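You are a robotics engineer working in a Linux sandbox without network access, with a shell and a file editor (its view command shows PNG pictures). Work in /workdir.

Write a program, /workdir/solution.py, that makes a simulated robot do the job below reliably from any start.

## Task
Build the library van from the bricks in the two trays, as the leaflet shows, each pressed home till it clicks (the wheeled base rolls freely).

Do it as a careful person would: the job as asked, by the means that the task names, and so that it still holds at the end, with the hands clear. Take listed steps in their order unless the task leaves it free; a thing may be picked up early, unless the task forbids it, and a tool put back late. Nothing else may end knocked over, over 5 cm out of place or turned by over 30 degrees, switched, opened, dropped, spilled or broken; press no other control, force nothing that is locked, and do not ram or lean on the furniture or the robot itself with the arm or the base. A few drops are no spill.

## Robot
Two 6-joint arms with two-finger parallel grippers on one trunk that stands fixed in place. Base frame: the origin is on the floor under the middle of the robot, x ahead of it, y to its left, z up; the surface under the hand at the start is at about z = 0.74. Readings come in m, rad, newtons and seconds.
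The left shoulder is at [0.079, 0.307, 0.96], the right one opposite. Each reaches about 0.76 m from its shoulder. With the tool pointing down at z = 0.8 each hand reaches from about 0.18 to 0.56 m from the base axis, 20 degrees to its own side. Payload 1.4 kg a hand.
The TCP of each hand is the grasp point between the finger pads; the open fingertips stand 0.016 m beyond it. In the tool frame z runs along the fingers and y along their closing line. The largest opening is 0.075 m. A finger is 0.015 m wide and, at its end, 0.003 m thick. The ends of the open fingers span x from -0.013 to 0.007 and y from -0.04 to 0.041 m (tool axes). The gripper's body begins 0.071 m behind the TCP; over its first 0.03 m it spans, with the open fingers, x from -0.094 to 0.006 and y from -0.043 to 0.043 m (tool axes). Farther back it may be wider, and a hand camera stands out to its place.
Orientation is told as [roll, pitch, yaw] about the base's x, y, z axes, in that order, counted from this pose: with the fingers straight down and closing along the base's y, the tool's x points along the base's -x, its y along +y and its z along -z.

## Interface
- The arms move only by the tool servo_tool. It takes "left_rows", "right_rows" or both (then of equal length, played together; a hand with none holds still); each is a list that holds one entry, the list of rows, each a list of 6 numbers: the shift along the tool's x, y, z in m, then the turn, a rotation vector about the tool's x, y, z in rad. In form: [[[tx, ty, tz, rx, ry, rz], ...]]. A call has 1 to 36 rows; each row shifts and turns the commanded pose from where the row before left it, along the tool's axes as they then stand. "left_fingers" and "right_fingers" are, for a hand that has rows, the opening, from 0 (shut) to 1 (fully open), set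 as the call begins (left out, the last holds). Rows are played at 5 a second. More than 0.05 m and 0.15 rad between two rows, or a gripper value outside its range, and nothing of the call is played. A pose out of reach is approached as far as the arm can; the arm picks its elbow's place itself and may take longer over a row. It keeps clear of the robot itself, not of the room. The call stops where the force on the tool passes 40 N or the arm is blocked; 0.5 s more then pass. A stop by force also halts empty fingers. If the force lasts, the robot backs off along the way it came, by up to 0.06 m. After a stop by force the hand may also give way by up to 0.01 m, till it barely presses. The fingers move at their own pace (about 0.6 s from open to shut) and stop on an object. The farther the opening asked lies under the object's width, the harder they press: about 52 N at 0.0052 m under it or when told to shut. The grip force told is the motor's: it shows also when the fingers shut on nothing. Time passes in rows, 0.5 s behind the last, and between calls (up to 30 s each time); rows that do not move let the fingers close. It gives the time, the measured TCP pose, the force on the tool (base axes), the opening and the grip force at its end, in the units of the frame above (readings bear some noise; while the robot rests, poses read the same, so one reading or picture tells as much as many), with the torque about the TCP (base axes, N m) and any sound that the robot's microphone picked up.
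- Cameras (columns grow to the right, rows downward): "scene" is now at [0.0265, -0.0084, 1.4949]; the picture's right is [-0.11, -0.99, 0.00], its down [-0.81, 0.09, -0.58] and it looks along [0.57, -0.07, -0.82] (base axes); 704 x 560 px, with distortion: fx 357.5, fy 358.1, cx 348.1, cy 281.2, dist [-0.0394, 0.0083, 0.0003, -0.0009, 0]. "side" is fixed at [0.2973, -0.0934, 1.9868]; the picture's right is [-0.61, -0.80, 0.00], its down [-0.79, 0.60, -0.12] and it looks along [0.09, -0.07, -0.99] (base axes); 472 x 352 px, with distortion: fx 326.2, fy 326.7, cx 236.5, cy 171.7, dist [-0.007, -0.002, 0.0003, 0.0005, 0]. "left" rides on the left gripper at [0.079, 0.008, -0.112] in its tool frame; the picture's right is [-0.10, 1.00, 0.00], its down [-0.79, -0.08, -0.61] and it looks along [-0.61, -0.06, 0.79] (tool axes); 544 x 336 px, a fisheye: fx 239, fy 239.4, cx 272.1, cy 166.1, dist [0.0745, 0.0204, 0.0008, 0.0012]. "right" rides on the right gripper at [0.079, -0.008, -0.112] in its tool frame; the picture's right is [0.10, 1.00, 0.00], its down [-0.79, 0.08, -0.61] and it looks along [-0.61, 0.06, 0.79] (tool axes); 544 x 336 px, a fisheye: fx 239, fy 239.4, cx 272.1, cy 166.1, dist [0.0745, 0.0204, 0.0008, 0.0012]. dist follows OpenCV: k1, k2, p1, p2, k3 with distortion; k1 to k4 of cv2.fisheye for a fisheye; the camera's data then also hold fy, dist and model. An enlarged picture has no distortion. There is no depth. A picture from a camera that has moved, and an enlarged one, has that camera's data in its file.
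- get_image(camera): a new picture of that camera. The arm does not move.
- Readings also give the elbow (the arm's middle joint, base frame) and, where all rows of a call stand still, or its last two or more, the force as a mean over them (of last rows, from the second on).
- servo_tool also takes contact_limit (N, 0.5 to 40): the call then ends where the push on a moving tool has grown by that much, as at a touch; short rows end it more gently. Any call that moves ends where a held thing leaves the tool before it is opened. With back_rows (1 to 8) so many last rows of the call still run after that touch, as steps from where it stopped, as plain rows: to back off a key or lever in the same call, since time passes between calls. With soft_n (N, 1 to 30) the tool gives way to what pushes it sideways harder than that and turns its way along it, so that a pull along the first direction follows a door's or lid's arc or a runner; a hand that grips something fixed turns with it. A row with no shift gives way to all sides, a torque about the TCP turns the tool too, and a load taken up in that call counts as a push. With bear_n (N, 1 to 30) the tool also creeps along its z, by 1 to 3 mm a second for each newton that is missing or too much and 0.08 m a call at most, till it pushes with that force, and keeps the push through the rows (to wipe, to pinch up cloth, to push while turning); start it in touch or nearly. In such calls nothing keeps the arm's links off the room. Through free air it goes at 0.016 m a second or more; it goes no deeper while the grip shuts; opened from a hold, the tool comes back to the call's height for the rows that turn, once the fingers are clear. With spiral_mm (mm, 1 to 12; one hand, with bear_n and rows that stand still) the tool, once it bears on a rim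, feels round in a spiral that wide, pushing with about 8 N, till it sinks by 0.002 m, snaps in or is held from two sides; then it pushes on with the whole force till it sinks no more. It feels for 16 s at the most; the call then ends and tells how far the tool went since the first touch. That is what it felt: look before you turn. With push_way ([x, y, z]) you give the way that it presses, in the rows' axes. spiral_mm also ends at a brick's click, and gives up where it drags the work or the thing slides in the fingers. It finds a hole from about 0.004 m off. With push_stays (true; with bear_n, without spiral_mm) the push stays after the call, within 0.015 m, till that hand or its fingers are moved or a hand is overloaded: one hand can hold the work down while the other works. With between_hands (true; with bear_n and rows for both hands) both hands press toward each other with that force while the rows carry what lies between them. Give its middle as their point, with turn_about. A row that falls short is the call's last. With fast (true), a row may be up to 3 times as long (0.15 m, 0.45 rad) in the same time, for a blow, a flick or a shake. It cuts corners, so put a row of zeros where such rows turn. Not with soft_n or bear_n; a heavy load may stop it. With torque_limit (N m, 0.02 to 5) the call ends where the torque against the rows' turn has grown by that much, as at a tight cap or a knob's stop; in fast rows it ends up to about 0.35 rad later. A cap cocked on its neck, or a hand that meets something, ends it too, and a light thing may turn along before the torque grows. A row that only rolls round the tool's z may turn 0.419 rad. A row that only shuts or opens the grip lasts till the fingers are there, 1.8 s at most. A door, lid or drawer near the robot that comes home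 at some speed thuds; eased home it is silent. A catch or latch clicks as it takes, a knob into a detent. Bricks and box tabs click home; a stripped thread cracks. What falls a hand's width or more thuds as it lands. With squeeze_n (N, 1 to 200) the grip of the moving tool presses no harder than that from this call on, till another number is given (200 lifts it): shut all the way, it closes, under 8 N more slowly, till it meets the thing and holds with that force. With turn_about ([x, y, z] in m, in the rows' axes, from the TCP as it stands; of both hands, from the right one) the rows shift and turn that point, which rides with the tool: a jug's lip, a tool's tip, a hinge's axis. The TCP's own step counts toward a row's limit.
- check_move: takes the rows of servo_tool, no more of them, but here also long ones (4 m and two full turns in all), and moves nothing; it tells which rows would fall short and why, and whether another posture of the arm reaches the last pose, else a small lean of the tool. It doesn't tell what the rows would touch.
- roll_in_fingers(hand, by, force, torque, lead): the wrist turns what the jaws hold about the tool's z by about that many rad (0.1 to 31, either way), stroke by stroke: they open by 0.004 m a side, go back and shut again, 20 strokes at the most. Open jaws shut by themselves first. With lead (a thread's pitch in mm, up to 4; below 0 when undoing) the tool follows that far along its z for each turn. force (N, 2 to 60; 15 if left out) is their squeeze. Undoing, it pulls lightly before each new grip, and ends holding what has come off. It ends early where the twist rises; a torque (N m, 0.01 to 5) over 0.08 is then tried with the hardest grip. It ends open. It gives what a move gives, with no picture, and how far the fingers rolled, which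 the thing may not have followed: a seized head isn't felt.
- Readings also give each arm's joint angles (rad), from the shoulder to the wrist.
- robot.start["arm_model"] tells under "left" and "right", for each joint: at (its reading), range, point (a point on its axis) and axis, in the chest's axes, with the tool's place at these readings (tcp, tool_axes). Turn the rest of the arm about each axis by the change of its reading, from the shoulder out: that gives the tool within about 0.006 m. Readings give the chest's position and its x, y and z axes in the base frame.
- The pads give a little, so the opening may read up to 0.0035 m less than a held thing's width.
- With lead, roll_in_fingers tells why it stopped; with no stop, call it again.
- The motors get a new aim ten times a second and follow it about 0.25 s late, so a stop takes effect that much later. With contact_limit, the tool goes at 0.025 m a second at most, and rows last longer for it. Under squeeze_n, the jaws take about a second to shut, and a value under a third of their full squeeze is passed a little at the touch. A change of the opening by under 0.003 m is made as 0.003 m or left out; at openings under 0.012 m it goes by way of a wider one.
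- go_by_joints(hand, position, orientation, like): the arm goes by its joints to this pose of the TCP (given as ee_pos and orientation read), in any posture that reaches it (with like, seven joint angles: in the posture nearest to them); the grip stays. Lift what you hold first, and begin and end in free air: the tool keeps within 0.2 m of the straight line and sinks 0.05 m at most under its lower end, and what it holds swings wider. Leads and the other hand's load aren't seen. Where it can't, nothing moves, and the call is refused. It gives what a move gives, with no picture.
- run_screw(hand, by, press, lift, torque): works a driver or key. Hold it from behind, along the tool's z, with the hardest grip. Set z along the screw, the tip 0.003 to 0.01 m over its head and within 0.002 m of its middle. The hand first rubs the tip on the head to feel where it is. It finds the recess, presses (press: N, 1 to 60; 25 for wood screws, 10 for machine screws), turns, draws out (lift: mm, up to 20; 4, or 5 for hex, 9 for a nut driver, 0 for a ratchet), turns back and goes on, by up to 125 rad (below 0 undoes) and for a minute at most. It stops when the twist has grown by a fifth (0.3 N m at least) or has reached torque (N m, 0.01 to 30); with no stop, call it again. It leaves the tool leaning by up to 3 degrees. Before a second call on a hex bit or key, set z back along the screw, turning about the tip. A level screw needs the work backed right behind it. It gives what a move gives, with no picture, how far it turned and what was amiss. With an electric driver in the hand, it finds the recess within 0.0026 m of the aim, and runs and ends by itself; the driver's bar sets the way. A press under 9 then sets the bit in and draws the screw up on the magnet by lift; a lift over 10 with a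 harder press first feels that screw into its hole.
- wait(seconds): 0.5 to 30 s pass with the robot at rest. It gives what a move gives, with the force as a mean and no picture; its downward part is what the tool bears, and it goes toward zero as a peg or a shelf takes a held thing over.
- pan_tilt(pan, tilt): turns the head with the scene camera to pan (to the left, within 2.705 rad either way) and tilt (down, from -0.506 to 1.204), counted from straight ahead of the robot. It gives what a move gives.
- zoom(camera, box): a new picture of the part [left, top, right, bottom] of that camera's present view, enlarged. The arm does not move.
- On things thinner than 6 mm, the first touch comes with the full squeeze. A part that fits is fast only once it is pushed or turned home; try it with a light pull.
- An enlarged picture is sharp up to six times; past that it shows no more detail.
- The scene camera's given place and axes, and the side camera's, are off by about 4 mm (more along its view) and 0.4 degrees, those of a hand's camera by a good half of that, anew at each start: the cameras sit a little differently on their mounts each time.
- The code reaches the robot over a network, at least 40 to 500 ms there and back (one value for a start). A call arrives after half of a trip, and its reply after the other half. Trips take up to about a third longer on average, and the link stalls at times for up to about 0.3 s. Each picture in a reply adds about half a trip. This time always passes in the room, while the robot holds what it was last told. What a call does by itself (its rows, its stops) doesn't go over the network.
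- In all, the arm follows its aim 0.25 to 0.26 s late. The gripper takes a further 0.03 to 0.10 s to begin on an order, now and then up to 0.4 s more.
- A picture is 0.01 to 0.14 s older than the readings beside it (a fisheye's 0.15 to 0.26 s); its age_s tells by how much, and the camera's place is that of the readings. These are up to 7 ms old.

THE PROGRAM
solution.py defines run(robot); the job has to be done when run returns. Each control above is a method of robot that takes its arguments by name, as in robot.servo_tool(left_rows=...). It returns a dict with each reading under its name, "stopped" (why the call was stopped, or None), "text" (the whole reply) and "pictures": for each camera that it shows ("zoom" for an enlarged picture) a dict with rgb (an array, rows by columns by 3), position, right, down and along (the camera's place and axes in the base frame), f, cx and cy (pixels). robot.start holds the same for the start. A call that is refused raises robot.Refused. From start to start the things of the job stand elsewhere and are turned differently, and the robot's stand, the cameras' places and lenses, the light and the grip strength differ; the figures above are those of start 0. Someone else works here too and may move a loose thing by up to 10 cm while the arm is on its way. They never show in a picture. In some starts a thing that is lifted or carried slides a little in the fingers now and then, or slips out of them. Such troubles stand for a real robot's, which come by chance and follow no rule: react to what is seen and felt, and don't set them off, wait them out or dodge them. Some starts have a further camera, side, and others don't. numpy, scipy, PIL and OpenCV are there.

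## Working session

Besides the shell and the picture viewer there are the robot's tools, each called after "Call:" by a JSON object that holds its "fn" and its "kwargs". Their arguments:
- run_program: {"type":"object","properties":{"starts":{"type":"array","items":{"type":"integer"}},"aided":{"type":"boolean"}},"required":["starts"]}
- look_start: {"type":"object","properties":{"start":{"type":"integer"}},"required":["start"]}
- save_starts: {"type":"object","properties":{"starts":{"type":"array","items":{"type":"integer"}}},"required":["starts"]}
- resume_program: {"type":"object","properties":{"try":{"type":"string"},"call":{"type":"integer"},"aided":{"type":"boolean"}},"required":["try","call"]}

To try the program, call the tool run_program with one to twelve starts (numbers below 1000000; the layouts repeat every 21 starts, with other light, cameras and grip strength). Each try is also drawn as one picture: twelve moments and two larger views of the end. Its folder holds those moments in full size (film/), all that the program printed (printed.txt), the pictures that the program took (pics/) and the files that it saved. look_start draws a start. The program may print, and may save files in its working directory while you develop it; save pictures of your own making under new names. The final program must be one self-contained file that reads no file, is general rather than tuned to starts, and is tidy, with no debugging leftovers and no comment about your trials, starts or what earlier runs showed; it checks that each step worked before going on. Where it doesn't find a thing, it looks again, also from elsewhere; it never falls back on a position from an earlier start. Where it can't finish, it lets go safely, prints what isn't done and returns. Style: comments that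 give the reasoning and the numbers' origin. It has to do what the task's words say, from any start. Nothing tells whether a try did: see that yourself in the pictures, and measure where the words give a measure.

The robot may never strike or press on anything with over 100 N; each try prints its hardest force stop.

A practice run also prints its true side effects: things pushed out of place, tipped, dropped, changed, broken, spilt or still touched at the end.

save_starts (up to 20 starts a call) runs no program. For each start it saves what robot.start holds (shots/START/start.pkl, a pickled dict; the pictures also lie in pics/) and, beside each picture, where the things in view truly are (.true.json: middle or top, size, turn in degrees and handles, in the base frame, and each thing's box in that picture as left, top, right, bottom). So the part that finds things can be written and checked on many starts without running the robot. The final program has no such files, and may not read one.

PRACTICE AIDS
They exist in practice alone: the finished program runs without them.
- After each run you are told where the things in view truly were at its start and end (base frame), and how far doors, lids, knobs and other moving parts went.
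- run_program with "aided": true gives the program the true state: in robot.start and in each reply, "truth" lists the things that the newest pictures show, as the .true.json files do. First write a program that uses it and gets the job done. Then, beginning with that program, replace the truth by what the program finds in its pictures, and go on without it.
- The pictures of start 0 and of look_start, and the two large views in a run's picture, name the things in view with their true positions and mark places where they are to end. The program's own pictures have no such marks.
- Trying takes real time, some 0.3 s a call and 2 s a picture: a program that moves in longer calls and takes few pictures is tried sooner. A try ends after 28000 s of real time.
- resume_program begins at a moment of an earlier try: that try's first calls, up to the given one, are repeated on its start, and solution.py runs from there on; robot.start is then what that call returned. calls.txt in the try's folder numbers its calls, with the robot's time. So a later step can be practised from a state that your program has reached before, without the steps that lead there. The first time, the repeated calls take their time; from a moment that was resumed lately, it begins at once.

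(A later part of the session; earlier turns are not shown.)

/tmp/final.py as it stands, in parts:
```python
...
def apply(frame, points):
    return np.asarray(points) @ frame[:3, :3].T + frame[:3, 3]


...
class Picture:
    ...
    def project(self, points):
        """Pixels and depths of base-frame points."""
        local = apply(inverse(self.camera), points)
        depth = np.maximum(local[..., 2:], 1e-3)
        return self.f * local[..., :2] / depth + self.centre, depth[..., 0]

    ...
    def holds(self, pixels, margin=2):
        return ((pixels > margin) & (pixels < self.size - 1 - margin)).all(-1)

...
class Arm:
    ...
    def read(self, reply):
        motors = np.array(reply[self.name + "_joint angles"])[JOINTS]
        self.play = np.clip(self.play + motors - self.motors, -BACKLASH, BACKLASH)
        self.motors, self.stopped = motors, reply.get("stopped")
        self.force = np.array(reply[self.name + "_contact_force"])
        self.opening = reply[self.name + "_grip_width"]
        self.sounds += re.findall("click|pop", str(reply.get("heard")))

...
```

View /tmp/m.png

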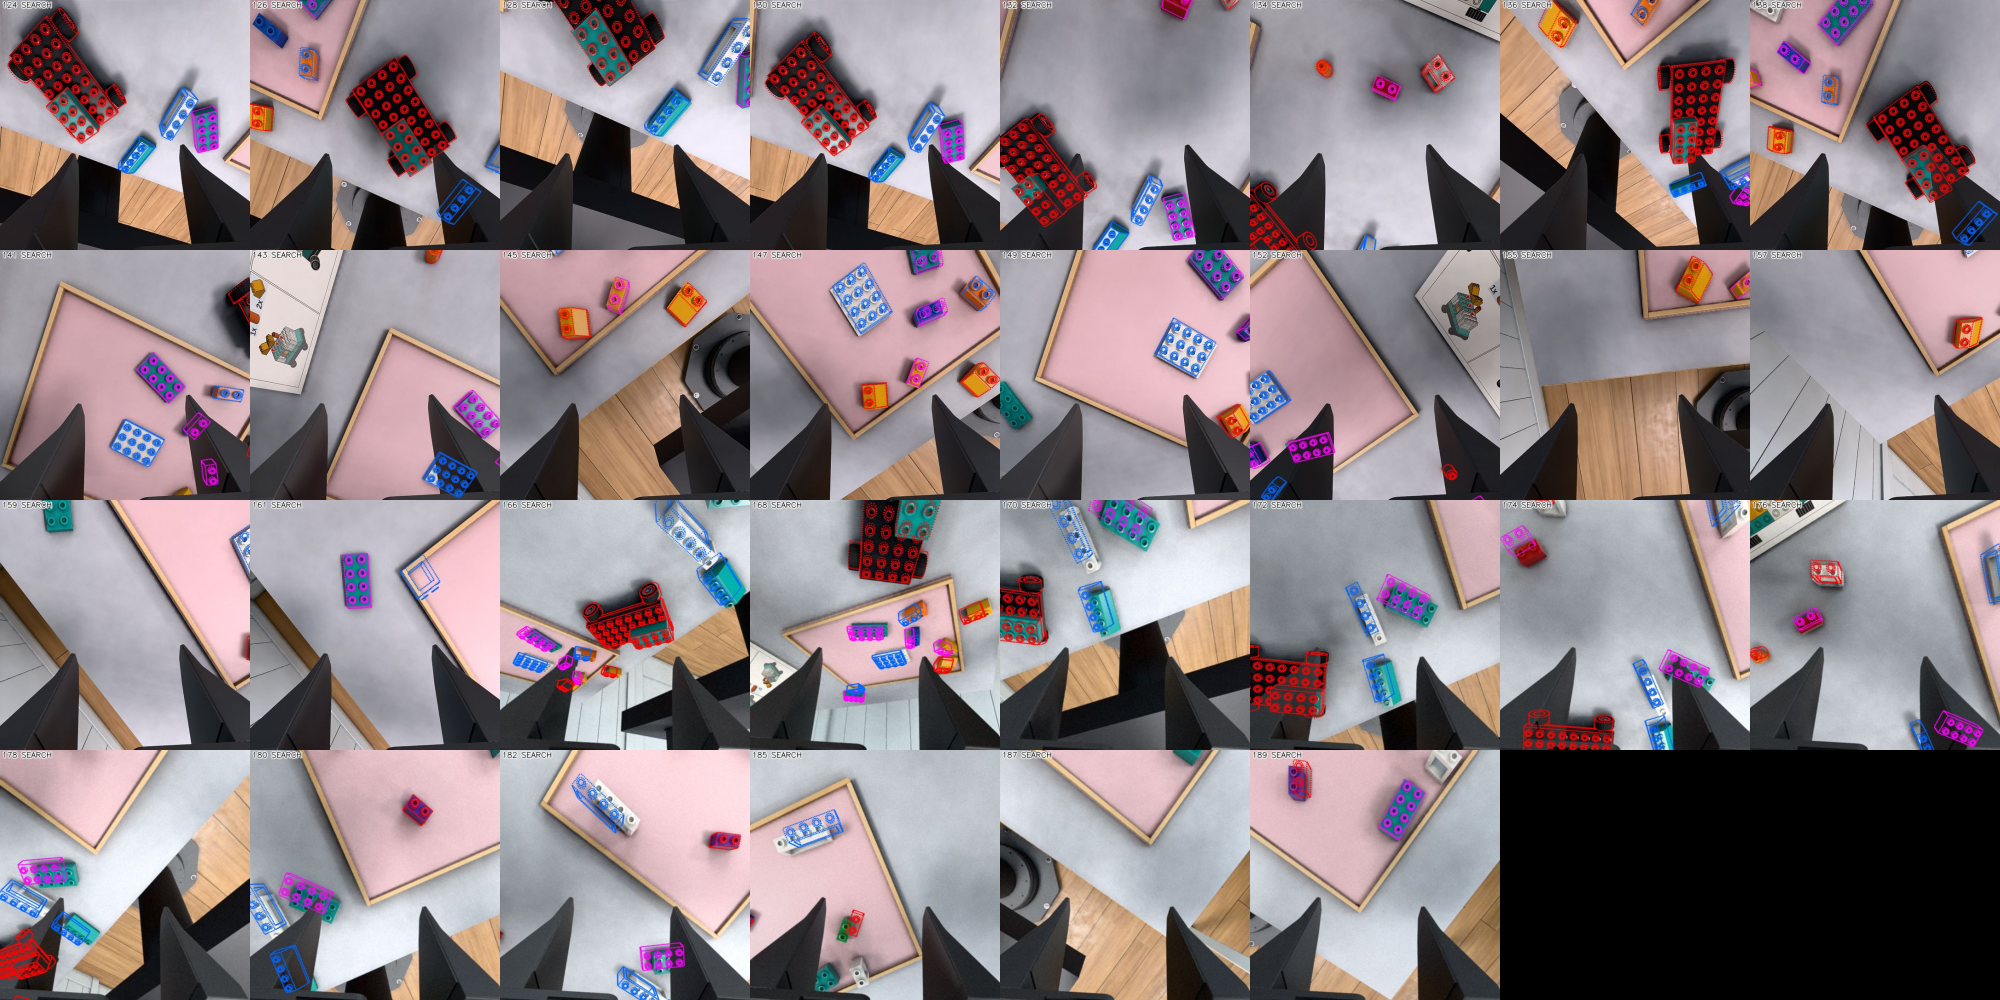

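```bash
cd /workdir && ls && wc -l src/*.py && cat src/90_run.py
```

```text
dev
pics
runs
shots
solution.py
src
start0
    98 src/10_math.py
   292 src/20_shapes.py
    34 src/25_gripper.py
   231 src/30_vision.py
   380 src/35_survey.py
   224 src/40_arm.py
   168 src/45_hand.py
   136 src/50_plan.py
   258 src/60_work.py
   272 src/70_fetch.py
   394 src/80_mount.py
   179 src/90_run.py
  2666 total


# ---------------------------------------------------------------------------
# The job
# ---------------------------------------------------------------------------

class Job(Builder):
    """Follows the leaflet, and starts over from what it sees whenever a step goes wrong."""

    def open_slots(self):
        """What is still to be mounted, in order: from the rear, and from the builder's side.

        So each part has its neighbours on one side or in one corner only. What stands
        behind the rear axle comes last, as pressing on it needs studs of the same height ahead.
        """
        side = 0 if self.builder is None else apply(inverse(self.van.frame), self.builder.link.points[0])[1]
        return [slot for step in LEAFLET
                for slot in sorted(step, key=lambda slot: (slot.u <= -3, slot.u, -side * slot.v))
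                if slot not in self.mounted]

    def missing(self):
        """Models of the parts that are still needed and have not been found."""
        counts = collections.Counter((slot.colour, slot.kind) for slot in self.open_slots())
        counts.subtract((part.colour, part.kind) for part in self.parts)
        return [Part(*name) for name in counts.elements()]

    def parts_for(self, slot):
        return [part for part in self.parts if (part.colour, part.kind) == (slot.colour, slot.kind)]

    def survey(self):
        """Find the van and all loose parts with the scene camera."""
        for hand in self.hands:
            self.park(hand)
        self.hands[0].read(self.robot.pan_tilt(pan=0, tilt=1.0))
        if self.furniture is None:
            self.furniture = Furniture(self.robot.get_image(camera="scene")["pictures"]["scene"])
        tiles = [self.robot.zoom(camera="scene", box=[x, y, x + 190, y + 151])["pictures"]["zoom"]
                 for x in (20, 180, 340, 500) for y in (150, 270)]
        view = Overview(Picture(stitch(tiles, self.furniture.work_space())), self.furniture)
        vans = view.find([Part("black", "base", shape=self.van and self.van.shape)])
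        if not vans:
            raise Trouble("the van is not to be seen")
        # What lies on the van can't be told from it in this view.
        self.van, self.parts = vans[0], vans + [part for part in self.parts if part.perched and part is not self.van]
        self.parts += view.find(self.missing())
        note("SURVEY", missing=[str(p) for p in self.missing()], lying=[str(p) for p in self.parts if p.rest],
             picture=view.picture, shapes=[(part.shape, part.frame) for part in self.parts])

    def look_from_above(self, hand, spot):
        """Hold the camera 0.3 m over a spot, best on its far side, where the head does not see."""
        views = [(yaw, pose(pointing(yaw * DEG, tilt * DEG), (*spot, TABLE)) @ shift(x=-0.03, z=-0.2))
                 for yaw in range(0, 360, 30) for tilt in (0, 25, -25)]
        _, tool = max(views, key=lambda view: min(hand.slack(view[1]), 0.15) - abs(view[0] - 180) / 3000)
        self.travel(hand, hand.joints_for(tool), FULL_OPENING)

    def scan(self, hand, spot):
        """Add the missing parts that the hand's camera shows clearly and whole around a spot."""
        picture, fingers = hand.look(np.array([(*spot, TABLE)]), 0.2), hand.finger_screens()

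        def credible(part):
            corners = apply(part.frame, part.shape.box.hulls[0])
            return (part.evidence > 15 and picture.holds(picture.project(corners)[0], 10).all()
                    and not fingers.hide(corners, picture.eye).any())

        self.parts += Overview(picture, self.furniture, self.parts, credible).find(self.missing())
        note("SEARCH", missing=[str(p) for p in self.missing()], picture=picture, evidence=[round(p.evidence) for p in self.parts[-4:]],
             shapes=[(part.shape, part.frame) for part in self.parts])

    def search_table(self):
        """Look for what is missing with the hands' cameras: around the van first, then all over the table."""
        for hand in sorted(self.hands, key=lambda hand: hand is not self.builder):
            self.look_from_above(hand, self.van.middle[:2])
            self.locate(hand, self.van, 0.025)      # which also shows the hand where it is
            side = np.sign(hand.link.points[0, 1])
            spots = [self.van.middle[:2] + (0.05, y) for y in (-0.06, 0.06)]
            for spot in spots + [(x, side * y) for y in (0.07, 0.22, 0.37, 0.52) for x in (0.32, 0.43, 0.54, 0.65)]:
                self.look_from_above(hand, spot)
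                self.scan(hand, spot)
                if not self.missing():
                    return

    def seek_on_van(self, hand, part):
        """See whether a part that has slipped out over the van has come to lie on it."""
        van = self.van
        if van.shape.box.distance(apply(inverse(van.frame), [(*part.middle[:2], TABLE + 0.02)]))[0] > 0.01:
            return
        self.locate(hand, van, 0.012)
        picture = hand.look(np.array([part.middle]), 0.07)
        screens = hand.finger_screens()
        matches = [match for height in np.unique(van.shape.studs[:, 2].round(4)) + van.frame[2, 3] + TOUCH
                   for match in self.matches_in(picture, part, part.middle, height, screens)]
        best = max(matches, key=lambda match: match.evidence, default=None)
        note("SEEK", evidence=[round(m.evidence) for m in matches[:12]], picture=picture,
             shapes=[(best.shape, best.frame)] if best else [])
        if best and best.evidence > 15:
            self.parts.append(best)

    def recover(self):
        """Get the hands empty and clear of the table."""
        for hand in self.hands:
            part = hand.held
            if part and hand.opening > NOTHING_HELD:
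                hand.glide(shift(z=0.03) @ hand.tool)
                self.set_aside(hand)
            elif part:
                part.frame = hand.tool @ hand.hold
                self.let_go(hand, 0.03)
                if part is not self.van:
                    self.parts.remove(part)
                    hand.set_fingers(FULL_OPENING)
                    self.seek_on_van(hand, part)
            elif hand.tool[2, 3] < TABLE + 0.2:
                self.let_go(hand, hand.opening + 0.01)

    def listen(self):
        """A part under strain can pop out of its latch some 15 s later, so the last ones get time for that."""
        self.park(self.builder)
        self.builder.read(self.robot.wait(seconds=30))
        return self.unlatched() <= 0

    def step(self):
        """The next move; True once there is nothing more to do."""
        if self.builder is None:
            for hand in self.hands:
                if not hand.find_own_fingers():     # the table is a better background than the room
                    self.look_from_above(hand, (0.45, hand.link.points[0, 1]))
                    hand.find_own_fingers()
            self.choose_site()
        if self.prepare_site():
            return False
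        if self.sounds or self.unlatched():
            self.latch()
            return False
        if not self.open_slots():
            return self.listen()
        slot = self.open_slots()[0]
        if not self.parts_for(slot):
            self.search_table()
        if not self.parts_for(slot):
            raise Trouble(f"no {slot.colour} {slot.kind} is to be seen")
        self.advance(slot, self.parts_for(slot))
        return False

    def work(self):
        troubles, moves, known, done = 0, 0, self.van is not None, False
        while not done and troubles < 6 and moves < (30 if self.open_slots() else 6):
            checkpoint(self)
            mounted, moves = len(self.mounted), moves + 1
            try:
                if not known:
                    self.recover()
                    self.survey()
                    known = True
                done = self.step()
            except Exception as trouble:    # also a refused call, or a fit that breaks down on a poor picture
                note("TROUBLE", what=str(trouble) if isinstance(trouble, Trouble) else __import__("traceback").format_exc())
                print(f"Starting the step anew: {trouble}.")
                if not isinstance(trouble, Rethink) or any(hand.held for hand in self.hands):
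                    troubles, known = troubles + 1, False
            if len(self.mounted) > mounted:
                troubles = moves = 0
        self.finish()

    def finish(self):
        """Leave the hands empty and clear, and tell what is not done."""
        for _ in range(3):
                self.recover()
                for hand in self.hands:
                    self.park(hand)
                break
        for slot in self.open_slots():
            print(f"Not done: the {slot} is not mounted.")
        if self.unlatched() + self.loose > 0:
            print(f"Not done: {self.unlatched() + self.loose} of the mounted parts have not clicked.")


def run(robot):
    Job(robot).work()
```

```bash
cd /workdir && python - <<'E'
import re
p='src/90_run.py'
s=open(p).read()
s=s.replace('''            corners = apply(part.frame, part.shape.box.hulls[0])
            return (part.evidence > 15 and''','''            # A tray's pale corner can pass for a white part, but with much less evidence than a real one.
            corners = apply(part.frame, part.shape.box.hulls[0])
            return (part.evidence > (35 if part.colour == "white" else 20) and''')
s=s.replace('''(35 if part.colour == "white" else 20) and picture.holds(picture.project(corners)[0], 10).all()
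''','''(35 if part.colour == "white" else 20)
                    and picture.holds(picture.project(corners)[0], 10).all()
''')
open(p,'w').write(s)
E
sed -n 55,72p src/90_run.py; cat dev/gox.py; cat dev/x2.py; cat src/80_mount.py | sed -n 1,200p
```

```text
    def scan(self, hand, spot):
        """Add the missing parts that the hand's camera shows clearly and whole around a spot."""
        picture, fingers = hand.look(np.array([(*spot, TABLE)]), 0.2), hand.finger_screens()

        def credible(part):
            # A tray's pale corner can pass for a white part, but with much less evidence than a real one.
            corners = apply(part.frame, part.shape.box.hulls[0])
            return (part.evidence > (35 if part.colour == "white" else 20)
                    and picture.holds(picture.project(corners)[0], 10).all()
                    and not fingers.hide(corners, picture.eye).any())

        self.parts += Overview(picture, self.furniture, self.parts, credible).find(self.missing())
        note("SEARCH", missing=[str(p) for p in self.missing()], picture=picture, evidence=[round(p.evidence) for p in self.parts[-4:]],
             shapes=[(part.shape, part.frame) for part in self.parts])

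    def search_table(self):
        """Look for what is missing with the hands' cameras: around the van first, then all over the table."""
import sys
# usage: gox.py module try call
m,t,c=sys.argv[1:4]
open('/workdir/solution.py','w').write(f'''import os;os.environ["OMP_NUM_THREADS"]=os.environ["OPENBLAS_NUM_THREADS"]="1"
import sys; sys.path.insert(0,'/workdir/dev')
from lib import *
from spy import Spy
import {m}
def run(robot):
    cv2.setNumThreads(1)
    robot=Spy(robot);SPY[0]=robot
    {m}.go(restore(robot,'/workdir/runs/{t}/ck/{int(c):04d}.pkl',{t.split('start')[1]}))
''')
from lib import *
def go(job):
    # finger calibration from over the table
    for hand in job.hands:
        before=hand.mount.copy()
        job.look_from_above(hand,(0.45,hand.link.points[0,1]))
        ok=hand.find_own_fingers()
        print(hand.name,'fingers',ok,twist_of(inverse(before)@hand.mount)*[1e3,1e3,1e3,57,57,57])
        hand.mount=before
    old=[p for p in job.parts if p is not job.van]
    hidden=[p for i,p in enumerate(old) if i%2==0 or p.kind=='brick 2x4']
    job.parts=[p for p in job.parts if p not in hidden]
    job.search_table()
    for p in hidden:
        same=[q for q in job.parts if str(q)==str(p)]
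        q=min(same,key=lambda q:np.linalg.norm(q.middle-p.middle),default=None)
        print(p,p.middle,'->',None if q is None else ((q.middle-p.middle)*1e3,q.rest,round(q.evidence)))
    STOP_AFTER[0]=len(job.mounted)
    try: job.work()
    except Enough: pass


# ---------------------------------------------------------------------------
# Mounting
# ---------------------------------------------------------------------------

HOVER = 4 * MM          # over the studs' tops, while the part is lined up
TOUCH = 3.8 * MM        # a part's height over its seat where it meets the studs
CATCH = 0.4 * MM        # how far off a part may be and still find the studs
CLUTCH = 3.0            # N that it takes for each stud
HARDEST = 33.0          # N; at 40 the arm stops by itself


class Aim:
    """Where to set a part, given that the pictures may be a little off and where it has missed.

    An outline reads a hair too small, so a part seems farther from the camera
    than it is: too low, and off along the view, which is the tool's x. Parts that sit on
    their studs read 1 mm off that way if they are one stud long, and 0.3 mm if four.
    """

    ERRORS = np.array(list(itertools.product(np.arange(-2.4, 2.41, 0.1) * MM, repeat=2)))

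    def __init__(self, kind, view):
        self.view, self.misses = view, []
        self.drift = np.zeros(2)    # how far beyond the foreseen spot the part tends to land
        studs = 2 * SHAPES[kind].high[:2].max() / PITCH
        self.update((0.25 + 0.7 / studs ** 2) * MM)

    def catches(self, spots):
        distance = np.linalg.norm(spots[..., None, :] - self.ERRORS, axis=-1)
        return 1 / (1 + np.exp(np.minimum((distance - CATCH) / (0.07 * MM), 50)))

    def update(self, bias):
        along, across = self.ERRORS @ self.view + bias, self.ERRORS @ (self.view[1], -self.view[0])
        self.weights = (1 + ((along / (0.27 * MM)) ** 2 + (across / (0.15 * MM)) ** 2) / 4) ** -3
        for spot in self.misses:
            self.weights *= 1 - 0.85 * self.catches(spot)
        chances = [self.catches(spot) @ self.weights for spot in self.ERRORS]
        self.spot, self.best = self.ERRORS[np.argmax(chances)], max(chances)

    def promise(self, spot):
        """The chance at this spot as a share of the best chance."""
        return self.catches(spot) @ self.weights / self.best

    def missed(self, spot, place):
        """Take in that a part which was bound for that spot is seen to stand on its studs at this place.

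        It is then 4.05 mm up, so the height that it reads tells how far off it is seen.
        """
        beyond = np.clip(place[:2] - spot, -0.4 * MM, 0.4 * MM)
        self.misses.append(spot + beyond)
        self.drift += 0.6 * beyond
        self.update(np.clip(0.35 * MM + 0.55 * (4.05 * MM - place[2]), 0, 1.25 * MM))

    def met_neighbour(self, spot):
        """A part that touches its neighbour is just past its place."""
        self.update(SIDE_GAP - spot @ self.view)


class Builder(Porter):
    """Sets the parts on the van."""

    def __init__(self, robot):
        super().__init__(robot)
        self.checked = 0    # how many parts were on the van when the sounds were last counted off
        self.loose = 0      # parts that have popped and have not clicked again, though they were pressed

    def room_to_mount(self, slot, tool, width):
        """Room for the gripper, with the tool at this pose in the slot's frame."""
        tool = self.van.frame @ slot.frame @ tool
        if self.builder.slack(tool) < 0.08:
            return -1.0
        obstacles = Obstacles(self.van.shape.solids.moved(self.van.frame))
        # A held part reads up to 2 mm low, and tips that open against studs pry the van apart.
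        # Beside a plate the tips are level with its seat; it is enough that it gets halfway there.
        lowest = 2 * MM if slot.kind.startswith("plate") else -2 * MM
        return min(obstacles.room(tool @ shift(z=-back), opening)
                   for back in (lowest, 0.015) for opening in (width, min(FULL_OPENING, width + 6 * MM)))

    def grips_to_mount(self, slot):
        """The grips with which a part can go into its slot."""
        grips = []
        for grip in upright_grips(slot.kind):
            room = self.room_to_mount(slot, grip.tool, grip.width)
            if room > 1.2 * MM:
                cost = grip.cost + max(0, 4 - room / MM)
                grips += [Grip(symmetry @ grip.tool, grip.width, cost) for symmetry in symmetries(slot.kind)]
        return sorted(grips, key=lambda grip: grip.cost)

    def hold_will_do(self, slot, hold):
        """Whether the part can go in as it is held."""
        room = self.room_to_mount(slot, inverse(hold), self.builder.opening + MM)
        return room > 0.5 * MM and -hold[2, 2] > math.cos(8 * DEG)

    def merit(self, slot, hold):
        """Room counts first, up to 4 mm; then the joints' slack."""
        room = self.room_to_mount(slot, inverse(hold), self.builder.opening + MM)
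        return min(room / MM, 4) + self.builder.slack(self.van.frame @ slot.frame @ inverse(hold))

    def free_side(self, slot):
        """The way (slot's axes) that leads away from the part's neighbours; nil if it has none."""
        neighbours = self.van.shape.bodies.moved(inverse(slot.frame))
        points = box_points(SHAPES[slot.kind].box.hulls[0], 4 * MM)
        points = points[points[:, 2] > 2 * MM]
        ways = np.array([(x, y, 0) for x in (-1, 0, 1) for y in (-1, 0, 1)])
        blocked = np.array([neighbours.distance(points + 1.5 * MM * way).min() < 0 for way in ways])
        return unit(-ways[blocked].sum(0))

    def measure(self, slot):
        """The held part's pose in its slot's frame, from one picture that shows both."""
        hand, van, shape = self.builder, self.van, SHAPES[slot.kind]
        around = apply(van.frame @ slot.frame, box_corners((-0.03, -0.03, 0), (0.03, 0.03, 0)))
        picture = hand.look(np.vstack([apply(hand.tool @ hand.hold, shape.corners), around]), 4 * MM)
        fingers = hand.finger_screens()
        screens = fingers + van.shape.bodies.moved(shift(z=-2 * MM) @ van.frame)
        part = refine(picture, shape, hand.tool @ hand.hold, [0.002] * 3 + [0.008] * 3, 1.2 * MM, screens)
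        if part.score < 0.7 * hand.hold_score:      # it may have slid in the fingers
            part = max(part, self.fit_held(hand, picture, screens), key=lambda fit: fit.score)
        screens = fingers + shape.solids.moved(part.frame)
        level = flat(*van.frame[:3, 3], yaw_of(van.frame))
        spread = [0.004] * 3 + [0.008, 0.008, 0.03]
        # A stud's inner rim can be taken for its outer one, and a press bends the arm by
        # some millimetres, so the fit starts from several places.
        guesses = [van.frame] + [part.frame @ shift(z=-height) @ inverse(slot.frame) for height in (0, TOUCH)]
        guesses += [match for _, match in search(
            picture, van.shape, [shift(z=z * MM) @ van.frame for z in (-1.5, 0, 1.5)], 6 * MM, screens, 0.6 * MM)]
        fit = max((refine(picture, van.shape, guess, spread, 1.5 * MM, screens, level) for guess in guesses),
                  key=lambda fit: fit.score)
        fit = refine(picture, van.shape, fit.frame, spread, 0.8 * MM, screens, level)
        seen = inverse(fit.frame @ slot.frame) @ part.frame
        note("measure", seen=seen, scores=np.array([part.score, fit.score]), van=inverse(van.frame) @ fit.frame,
             force=hand.force, picture=picture, shapes=[(shape, part.frame), (van.shape, fit.frame)],
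             screens=[fingers, screens], keep=(slot.kind, len(self.mounted), slot.frame, hand.tool, hand.opening))
        if part.score < 0.18 or fit.score < 0.12:
            raise Trouble(f"the {hand.held} or the van is not where it was")
        hand.hold, hand.hold_score = inverse(hand.tool) @ part.frame, part.score
        van.frame, van.seen_as = fit.frame, None
        return seen

    def rates(self, slot, joints):
        """How each joint shifts and turns the held part, in the slot's axes."""
        hand, axes = self.builder, (self.van.frame @ slot.frame)[:3, :3]
        rates = hand.link.jacobian(hand.true_joints(joints), hand.hold[:3, 3])
        return np.vstack([axes.T @ rates[:3], axes.T @ rates[3:]])

    def come_down(self, slot, away):
        """Bring the part to just over its slot, with the wrist drawn back from the neighbours.

        Gives the ways in which the wrist's joints are to come on from there.
        """
        hand, van = self.builder, self.van
        lean = spin(*np.cross((0, 0, 1), away) * 0.3 * DEG)     # its top must not meet a neighbour first
        height = van.shape.high[2] - slot.frame[2, 3] + 9 * MM
        for attempt in range(4):
            landing = hand.joints_for(van.frame @ slot.frame @ shift(z=TOUCH) @ lean @ inverse(hand.hold))
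            rates, ways = self.rates(slot, landing), np.zeros(6)
            ways[WRIST] = np.where(away @ rates[:3, WRIST] > 0, -1, 1)
            goal = landing - ways * RUN_UP
            goal[SHOULDER] += (HOVER + STUD_HEIGHT - TOUCH) / rates[2, SHOULDER]
            low = hand.tool_at(goal)
            high = shift(z=max(height - HOVER - STUD_HEIGHT, 0.012)) @ low
            if attempt and np.linalg.norm((hand.tool - high)[:2, 3]) < (1 + 0.5 * attempt) * MM:
                break
            hand.poise(high, low)
            self.measure(slot)
        hand.glide(shift(z=low[2, 3] - hand.tool[2, 3]) @ hand.tool, step=0.005)
        return ways

    def line_up(self, slot, ways, aim, away):
        """Shift the part with the wrist until the shoulder alone would set it on its studs.

        The wrist's joints are the finest, as they are nearest. Each stops up to half
        a millimetre off by chance, so those that are off go back and come again.
        Gives the spot where it will land and its height, or None if it has to come down anew.
        """
        hand, gaps = self.builder, []
        lever = np.linalg.norm(SHAPES[slot.kind].high[:2] - PITCH / 2 + SIDE_GAP)    # of its farthest studs
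        for attempt in range(25):
            seen, rates = twist_of(self.measure(slot)), self.rates(slot, hand.joints)
            drop = rates[:, SHOULDER] / rates[2, SHOULDER]
            landing, rates = seen - drop * (seen[2] - TOUCH), rates - np.outer(drop, rates[2])
            landing[:2] += aim.drift
            # If it comes no nearer to a neighbour on the camera's side, it is pushing the van along.
            gaps = gaps[-2:] + [(aim.spot - landing[:2]) @ aim.view]
            if away[:2] @ aim.view < -0.5 and len(gaps) == 3 and min(gaps) > 0.4 * MM > np.ptp(gaps):
                note("NEIGHBOUR", gaps=np.array(gaps) * 1e3)
                aim.met_neighbour(landing[:2])
            miss, askew = landing - np.r_[aim.spot, 0, 0, 0, 0], abs(landing[5]) * lever > (0.16 + 0.005 * attempt) * MM
            note("  land at", at=pose_of(landing), promise=float(aim.promise(landing[:2])))
            if not askew and aim.promise(landing[:2]) > 0.85 - 0.015 * attempt:
                return landing[:2], seen[2]
            moving, wanted = (WRIST, [0, 1, 5]) if askew else (WRIST[:2], [0, 1])
            change = np.zeros(6)
            change[moving] = -np.linalg.solve(rates[np.ix_(wanted, moving)], miss[wanted])
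            if (np.linalg.norm((landing + rates @ change)[3:5]) > 1.5 * DEG
                    or not 1.2 * MM < seen[2] - STUD_HEIGHT < 3 * HOVER):
                return None
            shifts = np.abs(change) * np.linalg.norm(rates[:2], axis=0)
            again = (ways != 0) if askew else shifts >= min(0.15 * MM, shifts.max())
```

```bash
cd /workdir && sed -n 200,400p src/80_mount.py
```

```text
            again = (ways != 0) if askew else shifts >= min(0.15 * MM, shifts.max())
            hand.settle(hand.joints + change, ways * again)
        return None

    def sink(self, slot, height):
        """Set the held part down and press. Gives the place where it stays if it misses its studs, else None.

        A part that has found them yields to about 2.4 mm over its seat and then
        drops; one that has missed them stays at about 4 mm. Small parts can read
        up to 2 mm low, so only the drop counts while there is force to spare.
        """
        hand, least = self.builder, CLUTCH * len(studs_under(slot)) + 3
        hand.touch(hand.hold[:3, 3], height - 3 * MM)
        for force in hand.presses(hand.hold[:3, 3], sorted({min(least * more, HARDEST) for more in (1, 1.5, 2.2)})):
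            place = self.place_of(slot)
            if not 1.2 * MM < place[2] < 3.3 * MM or self.unlatched() < 0:
                break
        hand.relax()
        # The arm has sprung back, so the van's place is read anew, which also gives a second opinion.
        down = self.place_of(slot)[2] < 3.3 * MM and place[2] < (2.8 if force == HARDEST else 1.5) * MM
        clicked = self.unlatched() + self.loose < 0     # and that can have been no other part
        return None if down or clicked else place

    def place_of(self, slot):
        """Of a part on its slot. One that can't be made out counts as down, as lifting it might lift the van."""
        try:
            return self.measure(slot)[:3, 3]
        except Trouble:
            return np.zeros(3)

    def lift_off(self, slot):
        """Raise a part that seems to have missed its studs; False if it is on them after all."""
        hand = self.builder
        lift = np.eye(6)[SHOULDER] * (HOVER + MM) / self.rates(slot, hand.joints)[2, SHOULDER]
        hand.follow(joint_path(hand.joints, hand.joints + lift))
        if self.place_of(slot)[2] > TOUCH - MM:
            return True
        note("STUCK")
        hand.touch(hand.hold[:3, 3], HOVER + MM)
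        hand.relax()
        return False

    def pressing_places(self, slot):
        """How the fingertips can press on a part's free studs: the tool's pose in the van's frame,
        the opening, and the tool's point that pushes.

        First over the middle of the studs that hold the part, then toward their corners.
        A push behind the rear axle would tip the van up and shoot it forward. There one
        tip pushes, and the other waits a millimetre over the studs three rows ahead.
        """
        hand, van, high, places = self.builder, self.van, SHAPES[slot.kind].high, []
        obstacles = Obstacles(van.shape.solids)
        studs = apply(inverse(slot.frame), van.shape.studs) + (0, 0, STUD_HEIGHT)
        studs = studs[np.abs(studs[:, 2] - high[2]) < MM]
        own = studs[(np.abs(studs) < high + MM).all(1)]
        middles = sorted({tuple(((a + b) / 2).round(4)) for a in own for b in own})
        stances = np.array([(-0.5, 0.5), (0, 0), (0, 3), (-3, 0)]) * PITCH      # of the two tips
        for middle, yaw, stance in itertools.product(middles, range(0, 360, 90), stances):
            axes, aside = pose(pointing(yaw * DEG), middle), stance.mean()
            # A tip lies across one stud, or bridges the gap between two.
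            tips = [apply(inverse(axes), studs)[:, :2] - (0, y) for y in stance]
            tips = [near[(np.abs(near) < (9 * MM, MM)).all(1), 0] for near in tips]
            between_axles = np.abs(apply(slot.frame @ axes, [(0, y, 0) for y in stance])[:, 0]) < AXLE - 5 * MM
            if not between_axles.any() or not all(len(near) and abs(near.mean()) < MM for near in tips):
                continue
            tool = slot.frame @ axes @ spin(x=-1.2 * DEG * np.sign(aside)) @ shift(y=aside, z=-FINGERTIP)
            opening = max(0, np.ptp(stance) - FINGER[0, 1])
            if hand.slack(van.frame @ tool) > 0.08 and obstacles.room(tool @ shift(z=-3 * MM), opening, 0) > 2 * MM:
                roll = abs(hand.joints_for(van.frame @ tool)[5] - hand.joints[5])
                places.append((np.array(middle[:2]), (roll + (opening == 0)) * MM + abs(aside),
                               tool, opening, (0, -aside, FINGERTIP)))
        holding = studs_under(slot)[:, :2]
        targets = [holding.mean(0)] + [0.4 * holding.mean(0) + 0.6 * holding[(holding @ way).argmax()]
                                       for way in ((1, 0.9), (-1, -0.9), (1, -0.9), (-1, 0.9))]
        chosen = [np.argmin([np.linalg.norm(middle - target) + cost for middle, cost, *_ in places])
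                  for target in targets if places]
        return [places[index][2:] for index in dict.fromkeys(chosen)]

    def unlatched(self):
        """How many clicks are still to come."""
        return len(self.mounted) - self.checked + self.sounds.count("pop") - self.sounds.count("click")

    def press_on(self, slot, tool, opening, point):
        """Press with the fingertips, harder and harder until nothing is left unlatched."""
        hand, van = self.builder, self.van
        note("FINISH", slot=str(slot), at=inverse(slot.frame) @ tool, opening=opening)
        hover = van.shape.high[2] + 9 * MM + FINGERTIP - tool[2, 3]     # sideways only over all that is built
        clear = shift(z=-hover - 0.013)
        self.travel(hand, hand.joints_for(van.frame @ tool @ clear), opening)
        for attempt in range(7):
            self.locate(hand, van, 6 * MM)
            miss = (inverse(van.frame @ tool) @ hand.tool)[:3, 3]
            note("  over", miss=miss * 1e3)
            if attempt and np.abs(miss[:2]).max() < (1.2 + 0.4 * attempt) * MM:
                break
            hand.poise(van.frame @ tool @ shift(z=-hover), van.frame @ tool)
        else:
            raise Trouble(f"the fingertips do not get over the {slot}")
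        hand.glide(van.frame @ tool, step=0.004, free=False)
        hand.touch(point, 0)
        # Behind the axle the wrist also has to keep the van from rolling out from under it.
        hardest = HARDEST if abs(apply(tool, point)[0]) < AXLE - 5 * MM else 24
        least = min(CLUTCH * len(studs_under(slot)) + 3, hardest - 4)
        for force in hand.presses(point, (least, (least + hardest) / 2, hardest)):
            in_the_air = hand.force[2] < 0.5 * force - 4 and not hand.stopped
            if self.unlatched() <= 0 or in_the_air:
                break
        hand.relax()
        hand.glide((van.frame @ tool if in_the_air else hand.tool) @ clear)
        van.seen_as = None
        if in_the_air:
            raise Trouble(f"the fingertips did not bear on the {slot}")

    def latch(self):
        """Press on the parts that may be unlatched, the newest first, until each has clicked.

        A part that is held is mostly a little tilted and goes down without
        latching. Under the fingertips it is free to lie flat. After a pop any part
        may be the loose one. But two parts that latch at once sound as one click,
        so once a click has followed, two presses that bring no other clear a part.
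        """
        for attempt, index in itertools.product(range(5), reversed(range(len(self.mounted)))):
            suspect = index >= self.checked or "pop" in (self.sounds if attempt < 2 else self.sounds[-1:])
            if suspect and self.unlatched() > 0:
                for place in self.pressing_places(self.mounted[index])[attempt:attempt + 1]:
                    self.press_on(self.mounted[index], *place)
        note("LATCHED", left=self.unlatched())
        if self.checked < len(self.mounted) and "click" not in self.sounds:
            # The newest part has not clicked at all, so it only lies there and has to go on anew.
            slot = self.mounted.pop()
            self.parts.append(Part(slot.colour, slot.kind, self.van.frame @ slot.frame @ shift(z=TOUCH)))
            self.van.shape = SHAPES["base"]
            for slot in self.mounted:
                self.van.shape = self.van.shape.joined(SHAPES[slot.kind], slot.frame)
        if self.unlatched() < 0 or self.sounds[-1:] == ["pop"]:
            self.loose = max(0, self.loose + self.unlatched())
        self.checked = len(self.mounted)
        self.sounds.clear()

    def mount(self, slot):
        hand, van, part = self.builder, self.van, self.builder.held
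        note("MOUNT", slot=str(slot))
        above = van.frame @ slot.frame @ shift(z=van.shape.high[2] - slot.frame[2, 3] + 0.025)
        self.travel(hand, hand.joints_for(above @ inverse(hand.hold)))
        self.check_hold(hand)
        self.locate(hand, van, 0.012)
        away, aim, ways = self.free_side(slot), Aim(slot.kind, unit(hand.hold[0, :2])), None
        for _ in range(14):
            if ways is None:
                if not self.hold_will_do(slot, hand.hold):
                    raise Trouble(f"the {part} has slid too far in the fingers")
                ways = self.come_down(slot, away)
            lined_up = self.line_up(slot, ways, aim, away)
            if lined_up is None:
                hand.glide(shift(z=van.shape.high[2] - slot.frame[2, 3] + 3 * MM) @ hand.tool)
                ways = None
            else:
                spot, height = lined_up
                place = self.sink(slot, height)
                if place is None or not self.lift_off(slot):
                    break
                note("MISSED", spot=spot * 1e3)
                aim.missed(spot, place)
            self.locate(hand, van, 6 * MM)      # it may have rolled
        else:
            raise Trouble(f"the {part} does not find its studs")
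        note("SEATED", spot=spot * 1e3, view=hand.hold[0, :2])
        self.parts.remove(part)
        self.mounted.append(slot)
        van.shape = van.shape.joined(part.shape, slot.frame)
        self.let_go(hand, hand.opening + 8 * MM)
        self.locate(hand, van, 8 * MM)
        self.latch()

    def advance(self, slot, parts):
        """One move toward having the slot filled with one of these parts."""
        hand, grips = self.builder, self.grips_to_mount(slot)
        if not grips:
            raise Trouble(f"the place of the {slot} is out of reach")
        for part in parts:
            if part.rest:
                return self.turn_over(part)
        ways = [(*way, part) for part in parts
                for way in itertools.islice(self.ways_to_take(part, [hand], grips, self.obstacles(part)), 4)]
        if not ways:
            part = min(parts, key=lambda part: self.nearest_hand(part).link.reach(part.middle))
            return self.bring(part, lambda obstacles: self.places_for_builder(part, grips, obstacles), grips)
        _, _, grip, part = min(ways, key=lambda way: way[0])
        self.pick(hand, part, grip)
        # The part's frame is turned to suit the slot, as far as that leaves the part as it is.
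        holds = [hold for hold in hand.hold @ symmetries(slot.kind) if self.hold_will_do(slot, hold)]
        if not holds:
            return self.set_aside(hand, grips)
        hand.hold = max(holds, key=lambda hold: self.merit(slot, hold))
        return self.mount(slot)
```

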